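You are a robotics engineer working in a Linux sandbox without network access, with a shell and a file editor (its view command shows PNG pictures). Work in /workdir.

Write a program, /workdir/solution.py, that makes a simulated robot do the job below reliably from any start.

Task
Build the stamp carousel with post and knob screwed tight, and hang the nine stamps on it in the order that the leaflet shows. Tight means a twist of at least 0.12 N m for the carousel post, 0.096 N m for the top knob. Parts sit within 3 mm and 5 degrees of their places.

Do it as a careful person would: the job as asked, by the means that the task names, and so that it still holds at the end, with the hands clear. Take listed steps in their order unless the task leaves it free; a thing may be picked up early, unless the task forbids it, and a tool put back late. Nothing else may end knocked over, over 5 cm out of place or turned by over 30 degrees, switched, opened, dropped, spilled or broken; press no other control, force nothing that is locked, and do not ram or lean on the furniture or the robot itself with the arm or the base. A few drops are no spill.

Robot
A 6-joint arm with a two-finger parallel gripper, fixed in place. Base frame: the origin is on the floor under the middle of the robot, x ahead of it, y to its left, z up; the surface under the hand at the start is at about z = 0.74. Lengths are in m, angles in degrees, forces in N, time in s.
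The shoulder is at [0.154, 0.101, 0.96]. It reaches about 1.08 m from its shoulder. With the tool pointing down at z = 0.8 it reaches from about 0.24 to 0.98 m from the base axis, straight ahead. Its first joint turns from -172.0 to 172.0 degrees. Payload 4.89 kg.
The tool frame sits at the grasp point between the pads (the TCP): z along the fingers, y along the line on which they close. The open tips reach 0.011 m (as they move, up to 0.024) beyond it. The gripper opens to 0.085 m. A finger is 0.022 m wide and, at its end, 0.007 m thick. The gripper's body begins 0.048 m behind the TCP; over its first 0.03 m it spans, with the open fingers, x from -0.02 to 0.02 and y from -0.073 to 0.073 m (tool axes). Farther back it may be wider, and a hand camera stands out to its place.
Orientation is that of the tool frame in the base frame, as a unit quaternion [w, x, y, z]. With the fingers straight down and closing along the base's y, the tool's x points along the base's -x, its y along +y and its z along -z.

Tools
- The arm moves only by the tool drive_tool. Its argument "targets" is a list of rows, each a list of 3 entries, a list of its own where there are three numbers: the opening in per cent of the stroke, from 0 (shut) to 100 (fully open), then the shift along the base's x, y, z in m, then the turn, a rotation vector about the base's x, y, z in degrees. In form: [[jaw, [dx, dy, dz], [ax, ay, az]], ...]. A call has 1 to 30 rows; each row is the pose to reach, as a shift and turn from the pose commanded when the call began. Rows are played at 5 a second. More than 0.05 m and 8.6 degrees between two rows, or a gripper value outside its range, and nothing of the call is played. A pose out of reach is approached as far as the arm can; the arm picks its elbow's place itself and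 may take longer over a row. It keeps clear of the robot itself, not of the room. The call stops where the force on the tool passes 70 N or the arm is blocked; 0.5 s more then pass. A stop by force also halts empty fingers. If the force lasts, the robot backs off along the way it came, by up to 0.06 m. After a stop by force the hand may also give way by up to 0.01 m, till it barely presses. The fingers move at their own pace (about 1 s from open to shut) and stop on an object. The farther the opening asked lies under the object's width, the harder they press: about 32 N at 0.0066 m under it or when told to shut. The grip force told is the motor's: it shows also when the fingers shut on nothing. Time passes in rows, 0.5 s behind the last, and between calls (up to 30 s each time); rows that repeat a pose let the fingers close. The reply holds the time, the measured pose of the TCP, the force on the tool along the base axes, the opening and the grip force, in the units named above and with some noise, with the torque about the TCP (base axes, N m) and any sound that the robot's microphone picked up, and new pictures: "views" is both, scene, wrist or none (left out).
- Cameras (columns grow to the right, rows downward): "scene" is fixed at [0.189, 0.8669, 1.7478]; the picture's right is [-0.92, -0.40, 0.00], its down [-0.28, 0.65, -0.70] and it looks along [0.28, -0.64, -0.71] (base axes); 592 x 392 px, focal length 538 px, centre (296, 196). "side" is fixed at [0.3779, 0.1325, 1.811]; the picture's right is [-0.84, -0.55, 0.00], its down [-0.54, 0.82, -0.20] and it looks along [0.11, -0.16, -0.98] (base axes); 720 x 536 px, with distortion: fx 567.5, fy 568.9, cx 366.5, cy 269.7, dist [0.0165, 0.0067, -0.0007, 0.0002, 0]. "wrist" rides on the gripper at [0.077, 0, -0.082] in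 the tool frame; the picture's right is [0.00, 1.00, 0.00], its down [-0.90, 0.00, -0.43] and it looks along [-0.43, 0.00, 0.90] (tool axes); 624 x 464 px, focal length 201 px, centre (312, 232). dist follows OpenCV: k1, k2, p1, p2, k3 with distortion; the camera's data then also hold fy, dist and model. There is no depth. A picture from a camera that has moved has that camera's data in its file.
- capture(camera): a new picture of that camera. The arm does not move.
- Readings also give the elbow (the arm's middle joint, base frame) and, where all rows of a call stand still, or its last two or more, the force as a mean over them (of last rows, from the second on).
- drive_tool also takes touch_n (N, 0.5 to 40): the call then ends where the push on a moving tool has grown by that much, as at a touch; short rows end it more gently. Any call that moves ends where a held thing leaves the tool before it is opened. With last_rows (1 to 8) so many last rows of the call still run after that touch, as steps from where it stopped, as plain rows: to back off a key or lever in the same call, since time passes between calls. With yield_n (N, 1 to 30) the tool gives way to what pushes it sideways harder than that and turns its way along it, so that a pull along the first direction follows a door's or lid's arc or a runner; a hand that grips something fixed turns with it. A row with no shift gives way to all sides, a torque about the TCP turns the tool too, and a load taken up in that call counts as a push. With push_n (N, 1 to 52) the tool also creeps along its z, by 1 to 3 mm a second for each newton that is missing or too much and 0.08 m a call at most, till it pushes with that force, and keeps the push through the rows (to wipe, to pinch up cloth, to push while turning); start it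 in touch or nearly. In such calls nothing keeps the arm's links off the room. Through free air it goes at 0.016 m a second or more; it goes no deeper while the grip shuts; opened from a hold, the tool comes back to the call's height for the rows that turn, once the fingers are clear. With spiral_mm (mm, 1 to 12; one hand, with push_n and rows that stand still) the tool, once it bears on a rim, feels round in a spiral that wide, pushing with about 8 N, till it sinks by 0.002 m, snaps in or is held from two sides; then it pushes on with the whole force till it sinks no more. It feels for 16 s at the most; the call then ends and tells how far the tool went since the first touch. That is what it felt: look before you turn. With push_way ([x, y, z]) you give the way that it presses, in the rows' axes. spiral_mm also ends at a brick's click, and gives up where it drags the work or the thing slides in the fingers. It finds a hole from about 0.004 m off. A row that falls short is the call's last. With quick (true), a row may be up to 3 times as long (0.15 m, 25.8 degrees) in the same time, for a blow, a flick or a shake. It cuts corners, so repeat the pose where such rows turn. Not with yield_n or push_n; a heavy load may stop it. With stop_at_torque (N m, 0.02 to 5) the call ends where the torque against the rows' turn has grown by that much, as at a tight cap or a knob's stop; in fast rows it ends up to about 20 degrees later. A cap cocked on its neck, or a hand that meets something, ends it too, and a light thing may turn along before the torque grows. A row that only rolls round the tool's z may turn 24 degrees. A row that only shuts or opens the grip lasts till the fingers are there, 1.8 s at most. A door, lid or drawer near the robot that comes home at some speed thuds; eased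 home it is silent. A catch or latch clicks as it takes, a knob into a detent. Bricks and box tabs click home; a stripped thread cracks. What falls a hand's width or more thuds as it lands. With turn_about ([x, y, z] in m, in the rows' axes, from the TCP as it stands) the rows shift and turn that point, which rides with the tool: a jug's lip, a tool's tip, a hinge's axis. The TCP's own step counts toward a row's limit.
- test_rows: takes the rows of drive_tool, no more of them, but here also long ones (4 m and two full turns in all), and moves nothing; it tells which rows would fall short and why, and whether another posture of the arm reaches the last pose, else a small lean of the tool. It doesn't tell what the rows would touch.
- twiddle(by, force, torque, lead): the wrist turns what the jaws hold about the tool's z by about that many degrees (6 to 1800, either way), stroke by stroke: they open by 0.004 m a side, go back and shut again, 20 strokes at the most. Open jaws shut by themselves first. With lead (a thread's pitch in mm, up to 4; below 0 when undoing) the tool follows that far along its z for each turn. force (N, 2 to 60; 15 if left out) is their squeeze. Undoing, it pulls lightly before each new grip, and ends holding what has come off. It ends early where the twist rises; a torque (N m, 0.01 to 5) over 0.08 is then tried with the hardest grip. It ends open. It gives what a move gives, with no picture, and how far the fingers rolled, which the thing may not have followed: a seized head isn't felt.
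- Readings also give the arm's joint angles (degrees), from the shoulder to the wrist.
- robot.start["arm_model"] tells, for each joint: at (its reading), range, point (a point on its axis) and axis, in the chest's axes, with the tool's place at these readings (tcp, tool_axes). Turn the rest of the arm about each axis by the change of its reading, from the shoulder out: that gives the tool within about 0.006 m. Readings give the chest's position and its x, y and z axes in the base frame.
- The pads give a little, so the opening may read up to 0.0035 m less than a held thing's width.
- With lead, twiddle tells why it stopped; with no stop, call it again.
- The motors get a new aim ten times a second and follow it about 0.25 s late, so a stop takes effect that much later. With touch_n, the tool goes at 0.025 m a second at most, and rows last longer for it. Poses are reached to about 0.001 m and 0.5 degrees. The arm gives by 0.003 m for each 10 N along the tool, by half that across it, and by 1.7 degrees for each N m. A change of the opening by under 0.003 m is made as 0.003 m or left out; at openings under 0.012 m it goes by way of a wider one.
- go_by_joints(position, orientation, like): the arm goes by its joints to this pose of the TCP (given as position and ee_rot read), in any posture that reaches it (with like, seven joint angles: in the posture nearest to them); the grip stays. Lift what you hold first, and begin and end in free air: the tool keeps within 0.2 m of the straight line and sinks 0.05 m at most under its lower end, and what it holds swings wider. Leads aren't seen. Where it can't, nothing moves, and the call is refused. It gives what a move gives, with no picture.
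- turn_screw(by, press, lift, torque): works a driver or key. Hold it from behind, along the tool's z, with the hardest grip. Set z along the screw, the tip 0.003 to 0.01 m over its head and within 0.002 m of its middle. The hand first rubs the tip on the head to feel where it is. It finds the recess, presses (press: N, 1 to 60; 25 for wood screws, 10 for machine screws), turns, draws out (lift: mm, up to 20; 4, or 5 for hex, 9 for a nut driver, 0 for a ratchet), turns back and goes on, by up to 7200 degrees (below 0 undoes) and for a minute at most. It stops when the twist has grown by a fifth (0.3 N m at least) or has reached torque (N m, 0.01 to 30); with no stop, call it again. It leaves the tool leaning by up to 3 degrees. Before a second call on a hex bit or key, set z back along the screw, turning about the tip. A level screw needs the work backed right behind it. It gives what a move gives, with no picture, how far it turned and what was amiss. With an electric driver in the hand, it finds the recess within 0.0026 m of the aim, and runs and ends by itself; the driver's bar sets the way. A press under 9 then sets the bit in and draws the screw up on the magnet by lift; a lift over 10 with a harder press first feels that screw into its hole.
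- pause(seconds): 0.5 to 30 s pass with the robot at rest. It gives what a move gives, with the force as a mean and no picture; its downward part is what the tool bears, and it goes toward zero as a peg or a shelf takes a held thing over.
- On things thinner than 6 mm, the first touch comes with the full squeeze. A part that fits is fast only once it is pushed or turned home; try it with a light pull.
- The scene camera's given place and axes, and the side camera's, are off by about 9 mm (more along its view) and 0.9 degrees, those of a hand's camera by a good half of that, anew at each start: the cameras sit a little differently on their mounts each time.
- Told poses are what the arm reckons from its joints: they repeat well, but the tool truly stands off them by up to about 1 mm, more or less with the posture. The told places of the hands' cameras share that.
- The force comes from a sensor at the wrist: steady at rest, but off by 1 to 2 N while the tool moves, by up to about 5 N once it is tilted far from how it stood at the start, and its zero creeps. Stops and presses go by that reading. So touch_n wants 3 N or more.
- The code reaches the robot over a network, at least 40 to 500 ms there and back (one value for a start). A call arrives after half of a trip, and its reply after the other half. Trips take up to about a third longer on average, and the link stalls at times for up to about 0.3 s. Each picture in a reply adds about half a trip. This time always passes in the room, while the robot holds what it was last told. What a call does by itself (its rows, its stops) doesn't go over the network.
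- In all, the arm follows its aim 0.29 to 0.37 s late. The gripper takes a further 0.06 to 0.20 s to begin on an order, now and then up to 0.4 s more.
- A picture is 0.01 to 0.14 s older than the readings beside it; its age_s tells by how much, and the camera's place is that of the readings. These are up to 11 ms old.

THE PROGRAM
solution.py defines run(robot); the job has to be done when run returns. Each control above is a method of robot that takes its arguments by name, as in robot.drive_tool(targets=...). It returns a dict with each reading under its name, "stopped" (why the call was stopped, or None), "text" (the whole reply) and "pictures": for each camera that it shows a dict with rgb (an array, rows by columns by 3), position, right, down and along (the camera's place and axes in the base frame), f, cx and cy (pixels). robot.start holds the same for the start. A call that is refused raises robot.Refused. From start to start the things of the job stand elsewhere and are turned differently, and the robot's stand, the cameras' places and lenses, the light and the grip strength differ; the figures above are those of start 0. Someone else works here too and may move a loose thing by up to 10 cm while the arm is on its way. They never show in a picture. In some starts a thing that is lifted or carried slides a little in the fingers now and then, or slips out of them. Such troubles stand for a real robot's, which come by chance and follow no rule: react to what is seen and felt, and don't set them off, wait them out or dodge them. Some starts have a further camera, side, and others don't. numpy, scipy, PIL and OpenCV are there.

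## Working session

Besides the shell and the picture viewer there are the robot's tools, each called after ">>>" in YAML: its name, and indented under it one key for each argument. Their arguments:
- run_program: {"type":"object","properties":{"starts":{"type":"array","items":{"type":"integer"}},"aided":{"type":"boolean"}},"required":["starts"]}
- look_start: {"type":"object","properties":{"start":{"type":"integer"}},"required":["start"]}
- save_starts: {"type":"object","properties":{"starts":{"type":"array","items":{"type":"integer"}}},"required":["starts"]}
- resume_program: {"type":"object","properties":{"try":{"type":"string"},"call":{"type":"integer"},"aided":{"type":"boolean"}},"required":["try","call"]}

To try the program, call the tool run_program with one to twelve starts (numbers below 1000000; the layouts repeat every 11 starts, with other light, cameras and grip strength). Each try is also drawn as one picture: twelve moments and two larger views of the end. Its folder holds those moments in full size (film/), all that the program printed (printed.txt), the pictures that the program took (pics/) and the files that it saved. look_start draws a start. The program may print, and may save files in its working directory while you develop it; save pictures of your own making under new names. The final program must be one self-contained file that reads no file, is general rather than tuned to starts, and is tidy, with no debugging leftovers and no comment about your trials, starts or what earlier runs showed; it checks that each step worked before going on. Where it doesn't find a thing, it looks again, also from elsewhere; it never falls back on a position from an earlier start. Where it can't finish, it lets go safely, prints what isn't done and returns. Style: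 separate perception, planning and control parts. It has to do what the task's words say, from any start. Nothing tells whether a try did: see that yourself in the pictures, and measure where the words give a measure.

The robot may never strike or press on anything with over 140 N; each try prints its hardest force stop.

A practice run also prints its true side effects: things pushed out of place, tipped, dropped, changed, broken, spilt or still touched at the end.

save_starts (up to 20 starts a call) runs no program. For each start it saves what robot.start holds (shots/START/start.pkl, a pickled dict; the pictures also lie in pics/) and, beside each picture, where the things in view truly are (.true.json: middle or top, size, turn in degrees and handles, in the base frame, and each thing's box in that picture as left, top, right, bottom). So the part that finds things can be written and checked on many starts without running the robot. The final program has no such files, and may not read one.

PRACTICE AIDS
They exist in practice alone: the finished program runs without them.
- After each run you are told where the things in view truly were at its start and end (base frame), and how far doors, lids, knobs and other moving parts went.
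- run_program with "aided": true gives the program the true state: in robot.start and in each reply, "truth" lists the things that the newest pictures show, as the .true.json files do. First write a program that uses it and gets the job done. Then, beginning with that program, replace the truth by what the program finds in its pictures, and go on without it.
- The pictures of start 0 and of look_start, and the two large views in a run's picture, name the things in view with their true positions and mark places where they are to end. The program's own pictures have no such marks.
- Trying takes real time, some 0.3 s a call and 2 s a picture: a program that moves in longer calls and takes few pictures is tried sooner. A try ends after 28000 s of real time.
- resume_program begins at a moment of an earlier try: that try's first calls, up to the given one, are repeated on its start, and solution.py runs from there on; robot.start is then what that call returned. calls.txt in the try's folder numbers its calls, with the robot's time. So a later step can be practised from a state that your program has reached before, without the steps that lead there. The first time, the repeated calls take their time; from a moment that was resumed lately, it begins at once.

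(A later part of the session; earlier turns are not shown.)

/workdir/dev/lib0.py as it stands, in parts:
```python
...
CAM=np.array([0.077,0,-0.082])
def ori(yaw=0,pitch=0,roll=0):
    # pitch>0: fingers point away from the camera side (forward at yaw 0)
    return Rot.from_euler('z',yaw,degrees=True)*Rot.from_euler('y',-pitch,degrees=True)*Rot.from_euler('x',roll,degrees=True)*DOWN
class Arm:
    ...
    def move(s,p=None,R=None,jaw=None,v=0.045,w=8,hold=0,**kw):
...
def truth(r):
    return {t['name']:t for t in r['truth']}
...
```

View /workdir/viz/a.png

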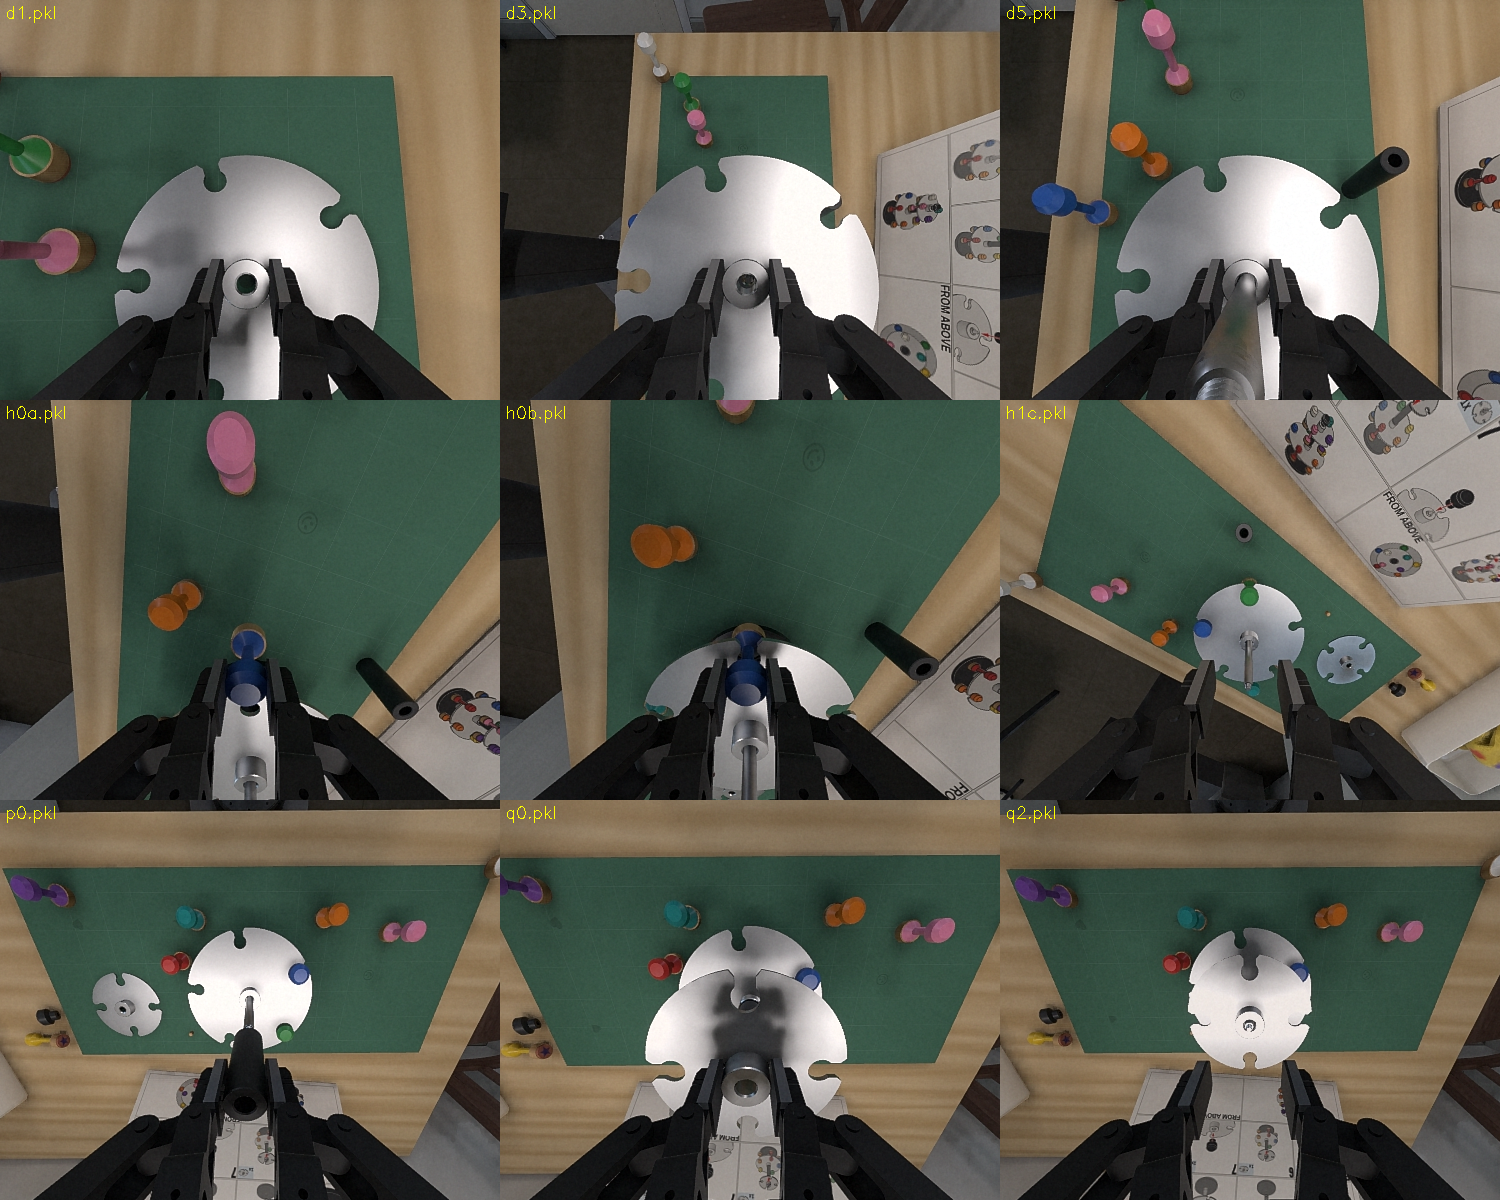

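```bash
cd /workdir; cat > dev/e6.py <<'E'
def run(robot):
    a=Arm(robot)
    T=truth(robot.start); c=lambda n:np.array(T[n]['centre'])
    f=c('carousel post')+[-0.095,0.115,0]; shots={}
    def shot(name,p,R):
        a.move(p,R); r=a.move(hold=0,views='wrist'); shots[name]=r
    def look(name,target,dist,yaw,pitch,up=0.1):
        R=ori(yaw,pitch); al=R.apply([-0.43,0,0.903]); dn=R.apply([-0.903,0,-0.43])
        d=al-up*dn; d/=np.linalg.norm(d)
        shot(name,np.array(target)-dist*d-R.apply(CAM),R)
    a.move([*a.p[:2],max(a.p[2],1.05)])
    shot('first',[0.58,-0.02,1.12],ori(0,0))
    shot('s0',[f[0]+0.02,f[1]-0.30,1.0],ori(0,0))
    shot('s1',[f[0]+0.02,f[1]-0.10,1.0],ori(0,0))
    shot('s2',[f[0]+0.02,f[1]+0.10,1.0],ori(0,0))
    shot('s3',[f[0]+0.02,f[1]+0.30,1.0],ori(0,0))
    shot('leafA',[f[0]+0.08,f[1]-0.04,1.04],ori(0,30))
    look('leafB',[f[0]+0.215,f[1]-0.14,0.79],0.24,0,15,0.3)
    a.move([*a.p[:2],1.0]); a.move([f[0],f[1]+0.02,1.0],ori())
    F=[f[0],f[1],0.76]
    for i,(yaw,pitch,dist,up) in enumerate([(0,-22,0.22,0),(0,15,0.22,0.45),(-85,-5,0.21,0.1),(-150,-10,0.21,0.2),(-20,0,0.26,0.2),(85,-5,0.21,0.1),(130,5,0.22,0.35)]):
        look(f'cal{i}',F,dist,yaw,pitch,up)
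    a.move([*a.p[:2],1.0]); a.move(R=ori())
    for j in (50,30):
        a.move(jaw=j,hold=2); shots[f'jaw{j}']=a.move(views='wrist')
    pickle.dump((shots,robot.start['truth']),open('shots.pkl','wb'))
E
cat dev/lib0.py dev/e6.py > solution.py
```

```text
(no output)
```

>>> run_program:
  starts: [1,2,3,4,5,6,7,8,9,10,11,16]
  aided: true

```text
start 1: the program ran to its end; ended at 74 s after 37 calls; force stops 0; side effects: none; picture: runs/009_start1/film.png
truly, at the start (base frame, m): spacer tube middle [0.812, -0.008, 0.781], turned -90.0 degrees; large slotted disc middle [0.733, 0.102, 0.756], turned -90.0 degrees; red wooden stamp middle [0.807, -0.436, 0.78], turned 59.0 degrees; orange wooden stamp middle [0.616, 0.001, 0.78], turned -39.0 degrees; yellow wooden stamp middle [0.618, -0.217, 0.78], turned -64.0 degrees; green wooden stamp middle [0.577, 0.197, 0.78], turned -90.0 degrees; blue wooden stamp middle [0.543, -0.211, 0.78], turned -96.0 degrees; small slotted disc middle [0.737, -0.323, 0.756], turned -90.0 degrees; pink wooden stamp middle [0.597, 0.139, 0.78], turned 31.0 degrees; purple wooden stamp middle [0.831, -0.316, 0.78], turned 2.0 degrees; teal wooden stamp middle [0.602, -0.1, 0.78], turned 74.0 degrees; white wooden stamp middle [0.536, 0.145, 0.78], turned 61.0 degrees; carousel post middle [0.792, -0.213, 0.835], turned -90.0 degrees; top knob middle [0.747, -0.431, 0.759], turned 116.0 degrees
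truly, at the end (base frame, m): spacer tube middle [0.812, -0.008, 0.781], turned -90.0 degrees; large slotted disc middle [0.733, 0.102, 0.756], turned -90.0 degrees; red wooden stamp middle [0.807, -0.436, 0.78], turned 59.0 degrees; orange wooden stamp middle [0.616, 0.001, 0.78], turned -39.0 degrees; yellow wooden stamp middle [0.618, -0.217, 0.78], turned -64.0 degrees; green wooden stamp middle [0.577, 0.197, 0.78], turned -90.0 degrees; blue wooden stamp middle [0.543, -0.211, 0.78], turned -96.0 degrees; small slotted disc middle [0.737, -0.323, 0.756], turned -90.0 degrees; pink wooden stamp middle [0.597, 0.139, 0.78], turned 31.0 degrees; purple wooden stamp middle [0.831, -0.316, 0.78], turned 2.0 degrees; teal wooden stamp middle [0.602, -0.1, 0.78], turned 74.0 degrees; white wooden stamp middle [0.536, 0.145, 0.78], turned 61.0 degrees; carousel post middle [0.792, -0.213, 0.835], turned -90.0 degrees; top knob middle [0.747, -0.431, 0.759], turned 116.0 degrees; carousel foot middle [0.697, -0.098, 0.761], turned -90.0 degrees; green work board middle [0.687, -0.098, 0.748], turned -90.0 degrees

start 2: the program ran to its end; ended at 70 s after 37 calls; force stops 0; side effects: none; picture: runs/009_start2/film.png
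truly, at the start (base frame, m): spacer tube middle [0.58, -0.012, 0.781], turned -80.0 degrees; large slotted disc middle [0.683, 0.102, 0.756], turned -90.0 degrees; red wooden stamp middle [0.485, -0.336, 0.78], turned 100.0 degrees; orange wooden stamp middle [0.511, 0.013, 0.78], turned -4.0 degrees; yellow wooden stamp middle [0.595, -0.269, 0.78], turned -22.0 degrees; green wooden stamp middle [0.527, 0.197, 0.78], turned -90.0 degrees; blue wooden stamp middle [0.791, -0.271, 0.78], turned 59.0 degrees; small slotted disc middle [0.687, -0.323, 0.756], turned -90.0 degrees; pink wooden stamp middle [0.517, 0.073, 0.78], turned -160.0 degrees; purple wooden stamp middle [0.56, -0.339, 0.78], turned 15.0 degrees; teal wooden stamp middle [0.519, -0.215, 0.78], turned 156.0 degrees; white wooden stamp middle [0.604, 0.243, 0.78], turned -177.0 degrees; carousel post middle [0.742, -0.213, 0.835], turned -90.0 degrees; top knob middle [0.773, -0.098, 0.759], turned 154.0 degrees; carousel foot middle [0.647, -0.098, 0.761], turned -90.0 degrees; green work board middle [0.637, -0.098, 0.748], turned -90.0 degrees
truly, at the end (base frame, m): spacer tube middle [0.58, -0.012, 0.781], turned -80.0 degrees; large slotted disc middle [0.683, 0.102, 0.756], turned -90.0 degrees; red wooden stamp middle [0.485, -0.336, 0.78], turned 100.0 degrees; orange wooden stamp middle [0.511, 0.013, 0.78], turned -4.0 degrees; yellow wooden stamp middle [0.595, -0.269, 0.78], turned -22.0 degrees; green wooden stamp middle [0.527, 0.197, 0.78], turned -90.0 degrees; blue wooden stamp middle [0.791, -0.271, 0.78], turned 59.0 degrees; small slotted disc middle [0.687, -0.323, 0.756], turned -90.0 degrees; pink wooden stamp middle [0.517, 0.073, 0.78], turned -160.0 degrees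; purple wooden stamp middle [0.56, -0.339, 0.78], turned 15.0 degrees; teal wooden stamp middle [0.519, -0.215, 0.78], turned 156.0 degrees; white wooden stamp middle [0.604, 0.243, 0.78], turned -177.0 degrees; carousel post middle [0.742, -0.213, 0.835], turned -90.0 degrees; top knob middle [0.773, -0.098, 0.759], turned 154.0 degrees; carousel foot middle [0.647, -0.098, 0.761], turned -90.0 degrees; green work board middle [0.637, -0.098, 0.748], turned -90.0 degrees

start 3: the program ran to its end; ended at 65 s after 37 calls; force stops 0; side effects: none; picture: runs/009_start3/film.png
truly, at the start (base frame, m): spacer tube middle [0.641, 0.104, 0.781], turned -158.0 degrees; large slotted disc middle [0.793, 0.216, 0.756], turned -138.0 degrees; red wooden stamp middle [0.885, -0.119, 0.78], turned 111.0 degrees; orange wooden stamp middle [0.647, 0.054, 0.78], turned 149.0 degrees; yellow wooden stamp middle [0.65, -0.115, 0.78], turned 109.0 degrees; green wooden stamp middle [0.602, 0.247, 0.78], turned 176.0 degrees; blue wooden stamp middle [0.595, -0.17, 0.78], turned 168.0 degrees; small slotted disc middle [0.704, -0.216, 0.756], turned -12.0 degrees; pink wooden stamp middle [0.593, 0.145, 0.78], turned -137.0 degrees; purple wooden stamp middle [0.732, -0.336, 0.78], turned 155.0 degrees; teal wooden stamp middle [0.6, -0.291, 0.78], turned -134.0 degrees; white wooden stamp middle [0.6, 0.295, 0.78], turned 92.0 degrees; carousel post middle [0.842, -0.163, 0.835], turned -90.0 degrees; top knob middle [0.881, -0.32, 0.759], turned 14.0 degrees; carousel foot middle [0.747, -0.048, 0.761], turned -90.0 degrees; green work board middle [0.737, -0.048, 0.748], turned -90.0 degrees
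truly, at the end (base frame, m): spacer tube middle [0.641, 0.104, 0.781], turned -158.0 degrees; large slotted disc middle [0.793, 0.216, 0.756], turned -138.0 degrees; red wooden stamp middle [0.885, -0.119, 0.78], turned 111.0 degrees; orange wooden stamp middle [0.647, 0.054, 0.78], turned 149.0 degrees; yellow wooden stamp middle [0.65, -0.115, 0.78], turned 109.0 degrees; green wooden stamp middle [0.602, 0.247, 0.78], turned 176.0 degrees; blue wooden stamp middle [0.595, -0.17, 0.78], turned 168.0 degrees; small slotted disc middle [0.704, -0.216, 0.756], turned -12.0 degrees; pink wooden stamp middle [0.593, 0.145, 0.78], turned -137.0 degrees; purple wooden stamp middle [0.732, -0.336, 0.78], turned 155.0 degrees; teal wooden stamp middle [0.6, -0.291, 0.78], turned -134.0 degrees; white wooden stamp middle [0.6, 0.295, 0.78], turned 92.0 degrees; carousel post middle [0.842, -0.163, 0.835], turned -90.0 degrees; top knob middle [0.881, -0.32, 0.759], turned 14.0 degrees; carousel foot middle [0.747, -0.048, 0.761], turned -90.0 degrees; green work board middle [0.737, -0.048, 0.748], turned -90.0 degrees

start 4: the program ran to its end; ended at 64 s after 37 calls; force stops 0; side effects: none; picture: runs/009_start4/film.png
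truly, at the start (base frame, m): spacer tube middle [0.523, 0.273, 0.781], turned -42.0 degrees; large slotted disc middle [0.683, 0.252, 0.756], turned -90.0 degrees; red wooden stamp middle [0.486, -0.06, 0.78], turned -114.0 degrees; orange wooden stamp middle [0.537, 0.217, 0.78], turned -90.0 degrees; yellow wooden stamp middle [0.57, -0.045, 0.78], turned -117.0 degrees; green wooden stamp middle [0.527, 0.347, 0.78], turned -90.0 degrees; blue wooden stamp middle [0.759, 0.088, 0.78], turned -79.0 degrees; small slotted disc middle [0.648, -0.271, 0.756], turned -60.0 degrees; pink wooden stamp middle [0.515, 0.128, 0.78], turned 33.0 degrees; purple wooden stamp middle [0.523, -0.291, 0.78], turned -137.0 degrees; teal wooden stamp middle [0.493, 0.037, 0.78], turned -169.0 degrees; white wooden stamp middle [0.622, 0.393, 0.78], turned 165.0 degrees; carousel post middle [0.742, -0.063, 0.835], turned -90.0 degrees; top knob middle [0.781, -0.32, 0.753], turned 66.0 degrees
truly, at the end (base frame, m): spacer tube middle [0.523, 0.273, 0.781], turned -42.0 degrees; large slotted disc middle [0.683, 0.252, 0.756], turned -90.0 degrees; red wooden stamp middle [0.486, -0.06, 0.78], turned -114.0 degrees; orange wooden stamp middle [0.537, 0.217, 0.78], turned -90.0 degrees; yellow wooden stamp middle [0.57, -0.045, 0.78], turned -117.0 degrees; green wooden stamp middle [0.527, 0.347, 0.78], turned -90.0 degrees; blue wooden stamp middle [0.759, 0.088, 0.78], turned -79.0 degrees; small slotted disc middle [0.648, -0.271, 0.756], turned -60.0 degrees; pink wooden stamp middle [0.515, 0.128, 0.78], turned 33.0 degrees; purple wooden stamp middle [0.523, -0.291, 0.78], turned -137.0 degrees; teal wooden stamp middle [0.493, 0.037, 0.78], turned -169.0 degrees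; white wooden stamp middle [0.622, 0.393, 0.78], turned 165.0 degrees; carousel post middle [0.742, -0.063, 0.835], turned -90.0 degrees; top knob middle [0.781, -0.32, 0.753], turned 66.0 degrees; carousel foot middle [0.647, 0.052, 0.761], turned -90.0 degrees; green work board middle [0.637, 0.052, 0.748], turned -90.0 degrees

start 5: the program ran to its end; ended at 67 s after 37 calls; force stops 0; side effects: none; picture: runs/009_start5/film.png
truly, at the start (base frame, m): spacer tube middle [0.494, 0.1, 0.781], turned -139.0 degrees; large slotted disc middle [0.683, 0.152, 0.756], turned -90.0 degrees; red wooden stamp middle [0.487, -0.226, 0.78], turned -72.0 degrees; orange wooden stamp middle [0.524, 0.156, 0.78], turned -94.0 degrees; yellow wooden stamp middle [0.664, -0.45, 0.753], turned 11.0 degrees; green wooden stamp middle [0.563, 0.266, 0.78], turned 167.0 degrees; blue wooden stamp middle [0.545, 0.001, 0.78], turned 26.0 degrees; small slotted disc middle [0.524, -0.39, 0.756], turned 46.0 degrees; pink wooden stamp middle [0.552, 0.066, 0.78], turned 52.0 degrees; purple wooden stamp middle [0.784, -0.31, 0.78], turned -105.0 degrees; teal wooden stamp middle [0.772, -0.116, 0.78], turned -92.0 degrees; white wooden stamp middle [0.695, 0.29, 0.78], turned -65.0 degrees; carousel post middle [0.742, -0.163, 0.835], turned -90.0 degrees; top knob middle [0.543, -0.167, 0.759], turned 90.0 degrees; carousel foot middle [0.647, -0.048, 0.761], turned -90.0 degrees; green work board middle [0.637, -0.048, 0.748], turned -90.0 degrees
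truly, at the end (base frame, m): spacer tube middle [0.494, 0.1, 0.781], turned -139.0 degrees; large slotted disc middle [0.683, 0.152, 0.756], turned -90.0 degrees; red wooden stamp middle [0.487, -0.226, 0.78], turned -72.0 degrees; orange wooden stamp middle [0.524, 0.156, 0.78], turned -94.0 degrees; yellow wooden stamp middle [0.664, -0.45, 0.753], turned 11.0 degrees; green wooden stamp middle [0.563, 0.266, 0.78], turned 167.0 degrees; blue wooden stamp middle [0.545, 0.001, 0.78], turned 26.0 degrees; small slotted disc middle [0.524, -0.39, 0.756], turned 46.0 degrees; pink wooden stamp middle [0.552, 0.066, 0.78], turned 52.0 degrees; purple wooden stamp middle [0.784, -0.31, 0.78], turned -105.0 degrees; teal wooden stamp middle [0.772, -0.116, 0.78], turned -92.0 degrees; white wooden stamp middle [0.695, 0.29, 0.78], turned -65.0 degrees; carousel post middle [0.742, -0.163, 0.835], turned -90.0 degrees; top knob middle [0.543, -0.167, 0.759], turned 90.0 degrees; carousel foot middle [0.647, -0.048, 0.761], turned -90.0 degrees; green work board middle [0.637, -0.048, 0.748], turned -90.0 degrees

start 6: the program ran to its end; ended at 63 s after 37 calls; force stops 0; side effects: none; picture: runs/009_start6/film.png
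truly, at the start (base frame, m): spacer tube middle [0.862, 0.042, 0.781], turned -90.0 degrees; large slotted disc middle [0.817, 0.189, 0.756], turned -4.0 degrees; red wooden stamp middle [0.662, -0.151, 0.78], turned -149.0 degrees; orange wooden stamp middle [0.61, 0.172, 0.78], turned 22.0 degrees; yellow wooden stamp middle [0.862, -0.11, 0.78], turned -37.0 degrees; green wooden stamp middle [0.818, 0.06, 0.78], turned -114.0 degrees; blue wooden stamp middle [0.658, -0.257, 0.78], turned 59.0 degrees; small slotted disc middle [0.787, -0.273, 0.756], turned -90.0 degrees; pink wooden stamp middle [0.658, 0.198, 0.78], turned -2.0 degrees; purple wooden stamp middle [0.586, -0.334, 0.78], turned 71.0 degrees; teal wooden stamp middle [0.65, -0.01, 0.78], turned -158.0 degrees; white wooden stamp middle [0.695, 0.27, 0.78], turned -90.0 degrees; carousel post middle [0.842, -0.163, 0.835], turned -90.0 degrees; top knob middle [0.874, -0.393, 0.759], turned -145.0 degrees; green work board middle [0.737, -0.048, 0.748], turned -90.0 degrees; carousel foot middle [0.747, -0.048, 0.761], turned -90.0 degrees
truly, at the end (base frame, m): spacer tube middle [0.862, 0.042, 0.781], turned -90.0 degrees; large slotted disc middle [0.817, 0.189, 0.756], turned -4.0 degrees; red wooden stamp middle [0.662, -0.151, 0.78], turned -149.0 degrees; orange wooden stamp middle [0.61, 0.172, 0.78], turned 22.0 degrees; yellow wooden stamp middle [0.862, -0.11, 0.78], turned -37.0 degrees; green wooden stamp middle [0.818, 0.06, 0.78], turned -114.0 degrees; blue wooden stamp middle [0.658, -0.257, 0.78], turned 59.0 degrees; small slotted disc middle [0.787, -0.273, 0.756], turned -90.0 degrees; pink wooden stamp middle [0.658, 0.198, 0.78], turned -2.0 degrees; purple wooden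 stamp middle [0.586, -0.334, 0.78], turned 71.0 degrees; teal wooden stamp middle [0.65, -0.01, 0.78], turned -158.0 degrees; white wooden stamp middle [0.695, 0.27, 0.78], turned -90.0 degrees; carousel post middle [0.842, -0.163, 0.835], turned -90.0 degrees; top knob middle [0.874, -0.393, 0.759], turned -145.0 degrees; carousel foot middle [0.747, -0.048, 0.761], turned -90.0 degrees; green work board middle [0.737, -0.048, 0.748], turned -90.0 degrees

start 7: the program ran to its end; ended at 66 s after 37 calls; force stops 0; side effects: none; picture: runs/009_start7/film.png
truly, at the start (base frame, m): spacer tube middle [0.854, 0.139, 0.781], turned -171.0 degrees; large slotted disc middle [0.788, 0.31, 0.756], turned -71.0 degrees; red wooden stamp middle [0.836, -0.349, 0.753], turned -170.0 degrees; orange wooden stamp middle [0.597, 0.202, 0.78], turned -35.0 degrees; yellow wooden stamp middle [0.632, -0.086, 0.78], turned 116.0 degrees; green wooden stamp middle [0.627, 0.347, 0.78], turned -90.0 degrees; blue wooden stamp middle [0.72, -0.352, 0.753], turned -177.0 degrees; small slotted disc middle [0.749, -0.201, 0.756], turned -6.0 degrees; pink wooden stamp middle [0.631, 0.269, 0.78], turned -114.0 degrees; purple wooden stamp middle [0.656, -0.342, 0.753], turned -2.0 degrees; teal wooden stamp middle [0.619, 0.045, 0.78], turned -98.0 degrees; white wooden stamp middle [0.625, 0.111, 0.78], turned 32.0 degrees; carousel post middle [0.842, -0.063, 0.835], turned -90.0 degrees; top knob middle [0.867, 0.03, 0.759], turned -21.0 degrees
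truly, at the end (base frame, m): spacer tube middle [0.854, 0.139, 0.781], turned -171.0 degrees; large slotted disc middle [0.788, 0.31, 0.756], turned -71.0 degrees; red wooden stamp middle [0.836, -0.349, 0.753], turned -170.0 degrees; orange wooden stamp middle [0.597, 0.202, 0.78], turned -35.0 degrees; yellow wooden stamp middle [0.632, -0.086, 0.78], turned 116.0 degrees; green wooden stamp middle [0.627, 0.347, 0.78], turned -90.0 degrees; blue wooden stamp middle [0.72, -0.352, 0.753], turned -177.0 degrees; small slotted disc middle [0.749, -0.201, 0.756], turned -6.0 degrees; pink wooden stamp middle [0.631, 0.269, 0.78], turned -114.0 degrees; purple wooden stamp middle [0.656, -0.342, 0.753], turned -2.0 degrees; teal wooden stamp middle [0.619, 0.045, 0.78], turned -98.0 degrees; white wooden stamp middle [0.625, 0.111, 0.78], turned 32.0 degrees; carousel post middle [0.842, -0.063, 0.835], turned -90.0 degrees; top knob middle [0.867, 0.03, 0.759], turned -21.0 degrees; carousel foot middle [0.747, 0.052, 0.761], turned -90.0 degrees; green work board middle [0.737, 0.052, 0.748], turned -90.0 degrees

start 8: the program ran to its end; ended at 74 s after 37 calls; force stops 0; side effects: none; picture: runs/009_start8/film.png
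truly, at the start (base frame, m): spacer tube middle [0.862, 0.042, 0.781], turned -90.0 degrees; large slotted disc middle [0.783, 0.152, 0.756], turned -90.0 degrees; red wooden stamp middle [0.591, -0.169, 0.78], turned 169.0 degrees; orange wooden stamp middle [0.608, 0.051, 0.78], turned -60.0 degrees; yellow wooden stamp middle [0.679, -0.184, 0.78], turned 149.0 degrees; green wooden stamp middle [0.657, 0.079, 0.78], turned 104.0 degrees; blue wooden stamp middle [0.597, -0.002, 0.78], turned -146.0 degrees; small slotted disc middle [0.787, -0.273, 0.756], turned -90.0 degrees; pink wooden stamp middle [0.663, 0.132, 0.78], turned 73.0 degrees; purple wooden stamp middle [0.844, -0.451, 0.753], turned 6.0 degrees; teal wooden stamp middle [0.885, -0.179, 0.78], turned -29.0 degrees; white wooden stamp middle [0.81, 0.354, 0.753], turned -179.0 degrees; carousel post middle [0.842, -0.163, 0.835], turned -90.0 degrees; top knob middle [0.639, -0.378, 0.759], turned 106.0 degrees
truly, at the end (base frame, m): spacer tube middle [0.862, 0.042, 0.781], turned -90.0 degrees; large slotted disc middle [0.783, 0.152, 0.756], turned -90.0 degrees; red wooden stamp middle [0.591, -0.169, 0.78], turned 169.0 degrees; orange wooden stamp middle [0.608, 0.051, 0.78], turned -60.0 degrees; yellow wooden stamp middle [0.679, -0.184, 0.78], turned 149.0 degrees; green wooden stamp middle [0.657, 0.079, 0.78], turned 104.0 degrees; blue wooden stamp middle [0.597, -0.002, 0.78], turned -146.0 degrees; small slotted disc middle [0.787, -0.273, 0.756], turned -90.0 degrees; pink wooden stamp middle [0.663, 0.132, 0.78], turned 73.0 degrees; purple wooden stamp middle [0.844, -0.451, 0.753], turned 6.0 degrees; teal wooden stamp middle [0.885, -0.179, 0.78], turned -29.0 degrees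; white wooden stamp middle [0.81, 0.354, 0.753], turned -179.0 degrees; carousel post middle [0.842, -0.163, 0.835], turned -90.0 degrees; top knob middle [0.639, -0.378, 0.759], turned 106.0 degrees; carousel foot middle [0.747, -0.048, 0.761], turned -90.0 degrees; green work board middle [0.737, -0.048, 0.748], turned -90.0 degrees

start 9: the program ran to its end; ended at 62 s after 37 calls; force stops 0; side effects: none; picture: runs/009_start9/film.png
truly, at the start (base frame, m): spacer tube middle [0.862, 0.042, 0.781], turned -90.0 degrees; large slotted disc middle [0.783, 0.152, 0.756], turned -90.0 degrees; red wooden stamp middle [0.632, -0.084, 0.78], turned -39.0 degrees; orange wooden stamp middle [0.638, 0.042, 0.78], turned -41.0 degrees; yellow wooden stamp middle [0.679, -0.337, 0.78], turned -101.0 degrees; green wooden stamp middle [0.627, 0.247, 0.78], turned -90.0 degrees; blue wooden stamp middle [0.871, -0.008, 0.78], turned -2.0 degrees; small slotted disc middle [0.834, -0.259, 0.756], turned 1.0 degrees; pink wooden stamp middle [0.612, 0.142, 0.78], turned 169.0 degrees; purple wooden stamp middle [0.69, -0.243, 0.78], turned -85.0 degrees; teal wooden stamp middle [0.588, 0.093, 0.78], turned 83.0 degrees; white wooden stamp middle [0.669, 0.346, 0.753], turned 3.0 degrees; carousel post middle [0.842, -0.163, 0.835], turned -90.0 degrees; top knob middle [0.889, -0.384, 0.759], turned 106.0 degrees; carousel foot middle [0.747, -0.048, 0.761], turned -90.0 degrees; green work board middle [0.737, -0.048, 0.748], turned -90.0 degrees
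truly, at the end (base frame, m): spacer tube middle [0.862, 0.042, 0.781], turned -90.0 degrees; large slotted disc middle [0.783, 0.152, 0.756], turned -90.0 degrees; red wooden stamp middle [0.632, -0.084, 0.78], turned -39.0 degrees; orange wooden stamp middle [0.638, 0.042, 0.78], turned -41.0 degrees; yellow wooden stamp middle [0.679, -0.337, 0.78], turned -101.0 degrees; green wooden stamp middle [0.627, 0.247, 0.78], turned -90.0 degrees; blue wooden stamp middle [0.871, -0.008, 0.78], turned -2.0 degrees; small slotted disc middle [0.834, -0.259, 0.756], turned 1.0 degrees; pink wooden stamp middle [0.612, 0.142, 0.78], turned 169.0 degrees; purple wooden stamp middle [0.69, -0.243, 0.78], turned -85.0 degrees; teal wooden stamp middle [0.588, 0.093, 0.78], turned 83.0 degrees; white wooden stamp middle [0.669, 0.346, 0.753], turned 3.0 degrees; carousel post middle [0.842, -0.163, 0.835], turned -90.0 degrees; top knob middle [0.889, -0.384, 0.759], turned 106.0 degrees; carousel foot middle [0.747, -0.048, 0.761], turned -90.0 degrees; green work board middle [0.737, -0.048, 0.748], turned -90.0 degrees

start 10: the program ran to its end; ended at 67 s after 37 calls; force stops 0; side effects: none; picture: runs/009_start10/film.png
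truly, at the start (base frame, m): spacer tube middle [0.912, -0.008, 0.781], turned -90.0 degrees; large slotted disc middle [0.833, 0.102, 0.756], turned -90.0 degrees; red wooden stamp middle [0.92, -0.287, 0.78], turned -24.0 degrees; orange wooden stamp middle [0.712, 0.029, 0.78], turned -146.0 degrees; yellow wooden stamp middle [0.659, -0.301, 0.78], turned 99.0 degrees; green wooden stamp middle [0.649, 0.216, 0.78], turned -115.0 degrees; blue wooden stamp middle [0.908, -0.433, 0.78], turned -84.0 degrees; small slotted disc middle [0.784, -0.268, 0.756], turned -6.0 degrees; pink wooden stamp middle [0.668, 0.15, 0.78], turned -36.0 degrees; purple wooden stamp middle [0.688, -0.231, 0.78], turned -84.0 degrees; teal wooden stamp middle [0.672, -0.177, 0.78], turned -163.0 degrees; white wooden stamp middle [0.741, 0.234, 0.78], turned 24.0 degrees; carousel post middle [0.892, -0.213, 0.835], turned -90.0 degrees; top knob middle [0.935, -0.366, 0.759], turned -79.0 degrees
truly, at the end (base frame, m): spacer tube middle [0.912, -0.008, 0.781], turned -90.0 degrees; large slotted disc middle [0.833, 0.102, 0.756], turned -90.0 degrees; red wooden stamp middle [0.92, -0.287, 0.78], turned -24.0 degrees; orange wooden stamp middle [0.712, 0.029, 0.78], turned -146.0 degrees; yellow wooden stamp middle [0.659, -0.301, 0.78], turned 99.0 degrees; green wooden stamp middle [0.649, 0.216, 0.78], turned -115.0 degrees; blue wooden stamp middle [0.908, -0.433, 0.78], turned -84.0 degrees; small slotted disc middle [0.784, -0.268, 0.756], turned -6.0 degrees; pink wooden stamp middle [0.668, 0.15, 0.78], turned -36.0 degrees; purple wooden stamp middle [0.688, -0.231, 0.78], turned -84.0 degrees; teal wooden stamp middle [0.672, -0.177, 0.78], turned -163.0 degrees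; white wooden stamp middle [0.741, 0.234, 0.78], turned 24.0 degrees; carousel post middle [0.892, -0.213, 0.835], turned -90.0 degrees; top knob middle [0.935, -0.366, 0.759], turned -79.0 degrees; carousel foot middle [0.797, -0.098, 0.761], turned -90.0 degrees; green work board middle [0.787, -0.098, 0.748], turned -90.0 degrees

start 11: the program ran to its end; ended at 67 s after 37 calls; force stops 0; side effects: none; picture: runs/009_start11/film.png
truly, at the start (base frame, m): spacer tube middle [0.712, 0.092, 0.781], turned -90.0 degrees; large slotted disc middle [0.633, 0.202, 0.756], turned -90.0 degrees; red wooden stamp middle [0.557, -0.108, 0.78], turned 58.0 degrees; orange wooden stamp middle [0.497, 0.116, 0.78], turned 59.0 degrees; yellow wooden stamp middle [0.703, -0.398, 0.753], turned 177.0 degrees; green wooden stamp middle [0.494, 0.282, 0.78], turned -44.0 degrees; blue wooden stamp middle [0.44, 0.064, 0.78], turned -36.0 degrees; small slotted disc middle [0.637, -0.223, 0.756], turned -90.0 degrees; pink wooden stamp middle [0.517, 0.221, 0.78], turned 25.0 degrees; purple wooden stamp middle [0.467, -0.27, 0.78], turned -5.0 degrees; teal wooden stamp middle [0.499, -0.078, 0.78], turned -98.0 degrees; white wooden stamp middle [0.435, 0.35, 0.78], turned -32.0 degrees; carousel post middle [0.692, -0.113, 0.835], turned -90.0 degrees; top knob middle [0.653, -0.371, 0.753], turned -159.0 degrees; carousel foot middle [0.597, 0.002, 0.761], turned -90.0 degrees; green work board middle [0.587, 0.002, 0.748], turned -90.0 degrees
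truly, at the end (base frame, m): spacer tube middle [0.712, 0.092, 0.781], turned -90.0 degrees; large slotted disc middle [0.633, 0.202, 0.756], turned -90.0 degrees; red wooden stamp middle [0.557, -0.108, 0.78], turned 58.0 degrees; orange wooden stamp middle [0.497, 0.116, 0.78], turned 59.0 degrees; yellow wooden stamp middle [0.703, -0.398, 0.753], turned 177.0 degrees; green wooden stamp middle [0.494, 0.282, 0.78], turned -44.0 degrees; blue wooden stamp middle [0.44, 0.064, 0.78], turned -36.0 degrees; small slotted disc middle [0.637, -0.223, 0.756], turned -90.0 degrees; pink wooden stamp middle [0.517, 0.221, 0.78], turned 25.0 degrees; purple wooden stamp middle [0.467, -0.27, 0.78], turned -5.0 degrees; teal wooden stamp middle [0.499, -0.078, 0.78], turned -98.0 degrees; white wooden stamp middle [0.435, 0.35, 0.78], turned -32.0 degrees; carousel post middle [0.692, -0.113, 0.835], turned -90.0 degrees; top knob middle [0.653, -0.371, 0.753], turned -159.0 degrees; carousel foot middle [0.597, 0.002, 0.761], turned -90.0 degrees; green work board middle [0.587, 0.002, 0.748], turned -90.0 degrees

start 16: the program ran to its end; ended at 71 s after 37 calls; force stops 0; side effects: none; picture: runs/009_start16/film.png
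truly, at the start (base frame, m): spacer tube middle [0.494, 0.1, 0.781], turned -139.0 degrees; large slotted disc middle [0.683, 0.152, 0.756], turned -90.0 degrees; red wooden stamp middle [0.487, -0.226, 0.78], turned -72.0 degrees; orange wooden stamp middle [0.524, 0.156, 0.78], turned -94.0 degrees; yellow wooden stamp middle [0.664, -0.45, 0.753], turned 11.0 degrees; green wooden stamp middle [0.563, 0.266, 0.78], turned 167.0 degrees; blue wooden stamp middle [0.545, 0.001, 0.78], turned 26.0 degrees; small slotted disc middle [0.524, -0.39, 0.756], turned 46.0 degrees; pink wooden stamp middle [0.552, 0.066, 0.78], turned 52.0 degrees; purple wooden stamp middle [0.784, -0.31, 0.78], turned -105.0 degrees; teal wooden stamp middle [0.772, -0.116, 0.78], turned -92.0 degrees; white wooden stamp middle [0.695, 0.29, 0.78], turned -65.0 degrees; carousel post middle [0.742, -0.163, 0.835], turned -90.0 degrees; top knob middle [0.543, -0.167, 0.759], turned 90.0 degrees; carousel foot middle [0.647, -0.048, 0.761], turned -90.0 degrees
truly, at the end (base frame, m): spacer tube middle [0.494, 0.1, 0.781], turned -139.0 degrees; large slotted disc middle [0.683, 0.152, 0.756], turned -90.0 degrees; red wooden stamp middle [0.487, -0.226, 0.78], turned -72.0 degrees; orange wooden stamp middle [0.524, 0.156, 0.78], turned -94.0 degrees; yellow wooden stamp middle [0.664, -0.45, 0.753], turned 11.0 degrees; green wooden stamp middle [0.563, 0.266, 0.78], turned 167.0 degrees; blue wooden stamp middle [0.545, 0.001, 0.78], turned 26.0 degrees; small slotted disc middle [0.524, -0.39, 0.756], turned 46.0 degrees; pink wooden stamp middle [0.552, 0.066, 0.78], turned 52.0 degrees; purple wooden stamp middle [0.784, -0.31, 0.78], turned -105.0 degrees; teal wooden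 stamp middle [0.772, -0.116, 0.78], turned -92.0 degrees; white wooden stamp middle [0.695, 0.29, 0.78], turned -65.0 degrees; carousel post middle [0.742, -0.163, 0.835], turned -90.0 degrees; top knob middle [0.543, -0.167, 0.759], turned 90.0 degrees; carousel foot middle [0.647, -0.048, 0.761], turned -90.0 degrees; green work board middle [0.637, -0.048, 0.748], turned -90.0 degrees
```

```bash
cd /workdir; cat > dev/data.py <<'E'
import pickle,glob,re
STARTS=[1,2,3,4,5,6,7,8,9,10,11,16]
def load(s):
    shots,tr=pickle.load(open(f'/workdir/runs/009_start{s}/shots.pkl','rb'))
    T={t['name']:t for t in tr}
    for r in shots.values():
        for t in r['truth']: T.setdefault(t['name'],t)
    return shots,T
E
python3 - <<'E'
import sys; sys.path.insert(0,'dev')
from data import *
import numpy as np,cv2
from PIL import Image
ims=[]
for s in STARTS:
    sh,T=load(s); ims.append(sh['s0']['pictures']['wrist']['rgb'][40:340,60:])
    if s==1: print(set(T))
Image.fromarray(np.vstack([np.hstack(ims[k:k+3]) for k in range(0,12,3)])).save('viz/a.png')
sh,T=load(7)
ims=[cv2.resize(sh[k]['pictures']['wrist']['rgb'],None,fx=0.75,fy=0.75,interpolation=cv2.INTER_AREA) for k in ('first','s1','s3','leafA','leafB','cal1')]
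Image.fromarray(np.vstack([np.hstack(ims[k:k+3]) for k in range(0,6,3)])).save('viz/b.png')
E
```

```text
{'white wooden stamp', 'green work board', 'spacer tube', 'carousel post', 'blue wooden stamp', 'carousel leaflet', 'carousel foot', 'green wooden stamp', 'purple wooden stamp', 'pink wooden stamp', 'yellow wooden stamp', 'orange wooden stamp', 'red wooden stamp', 'teal wooden stamp', 'top knob', 'large slotted disc', 'small slotted disc'}
```

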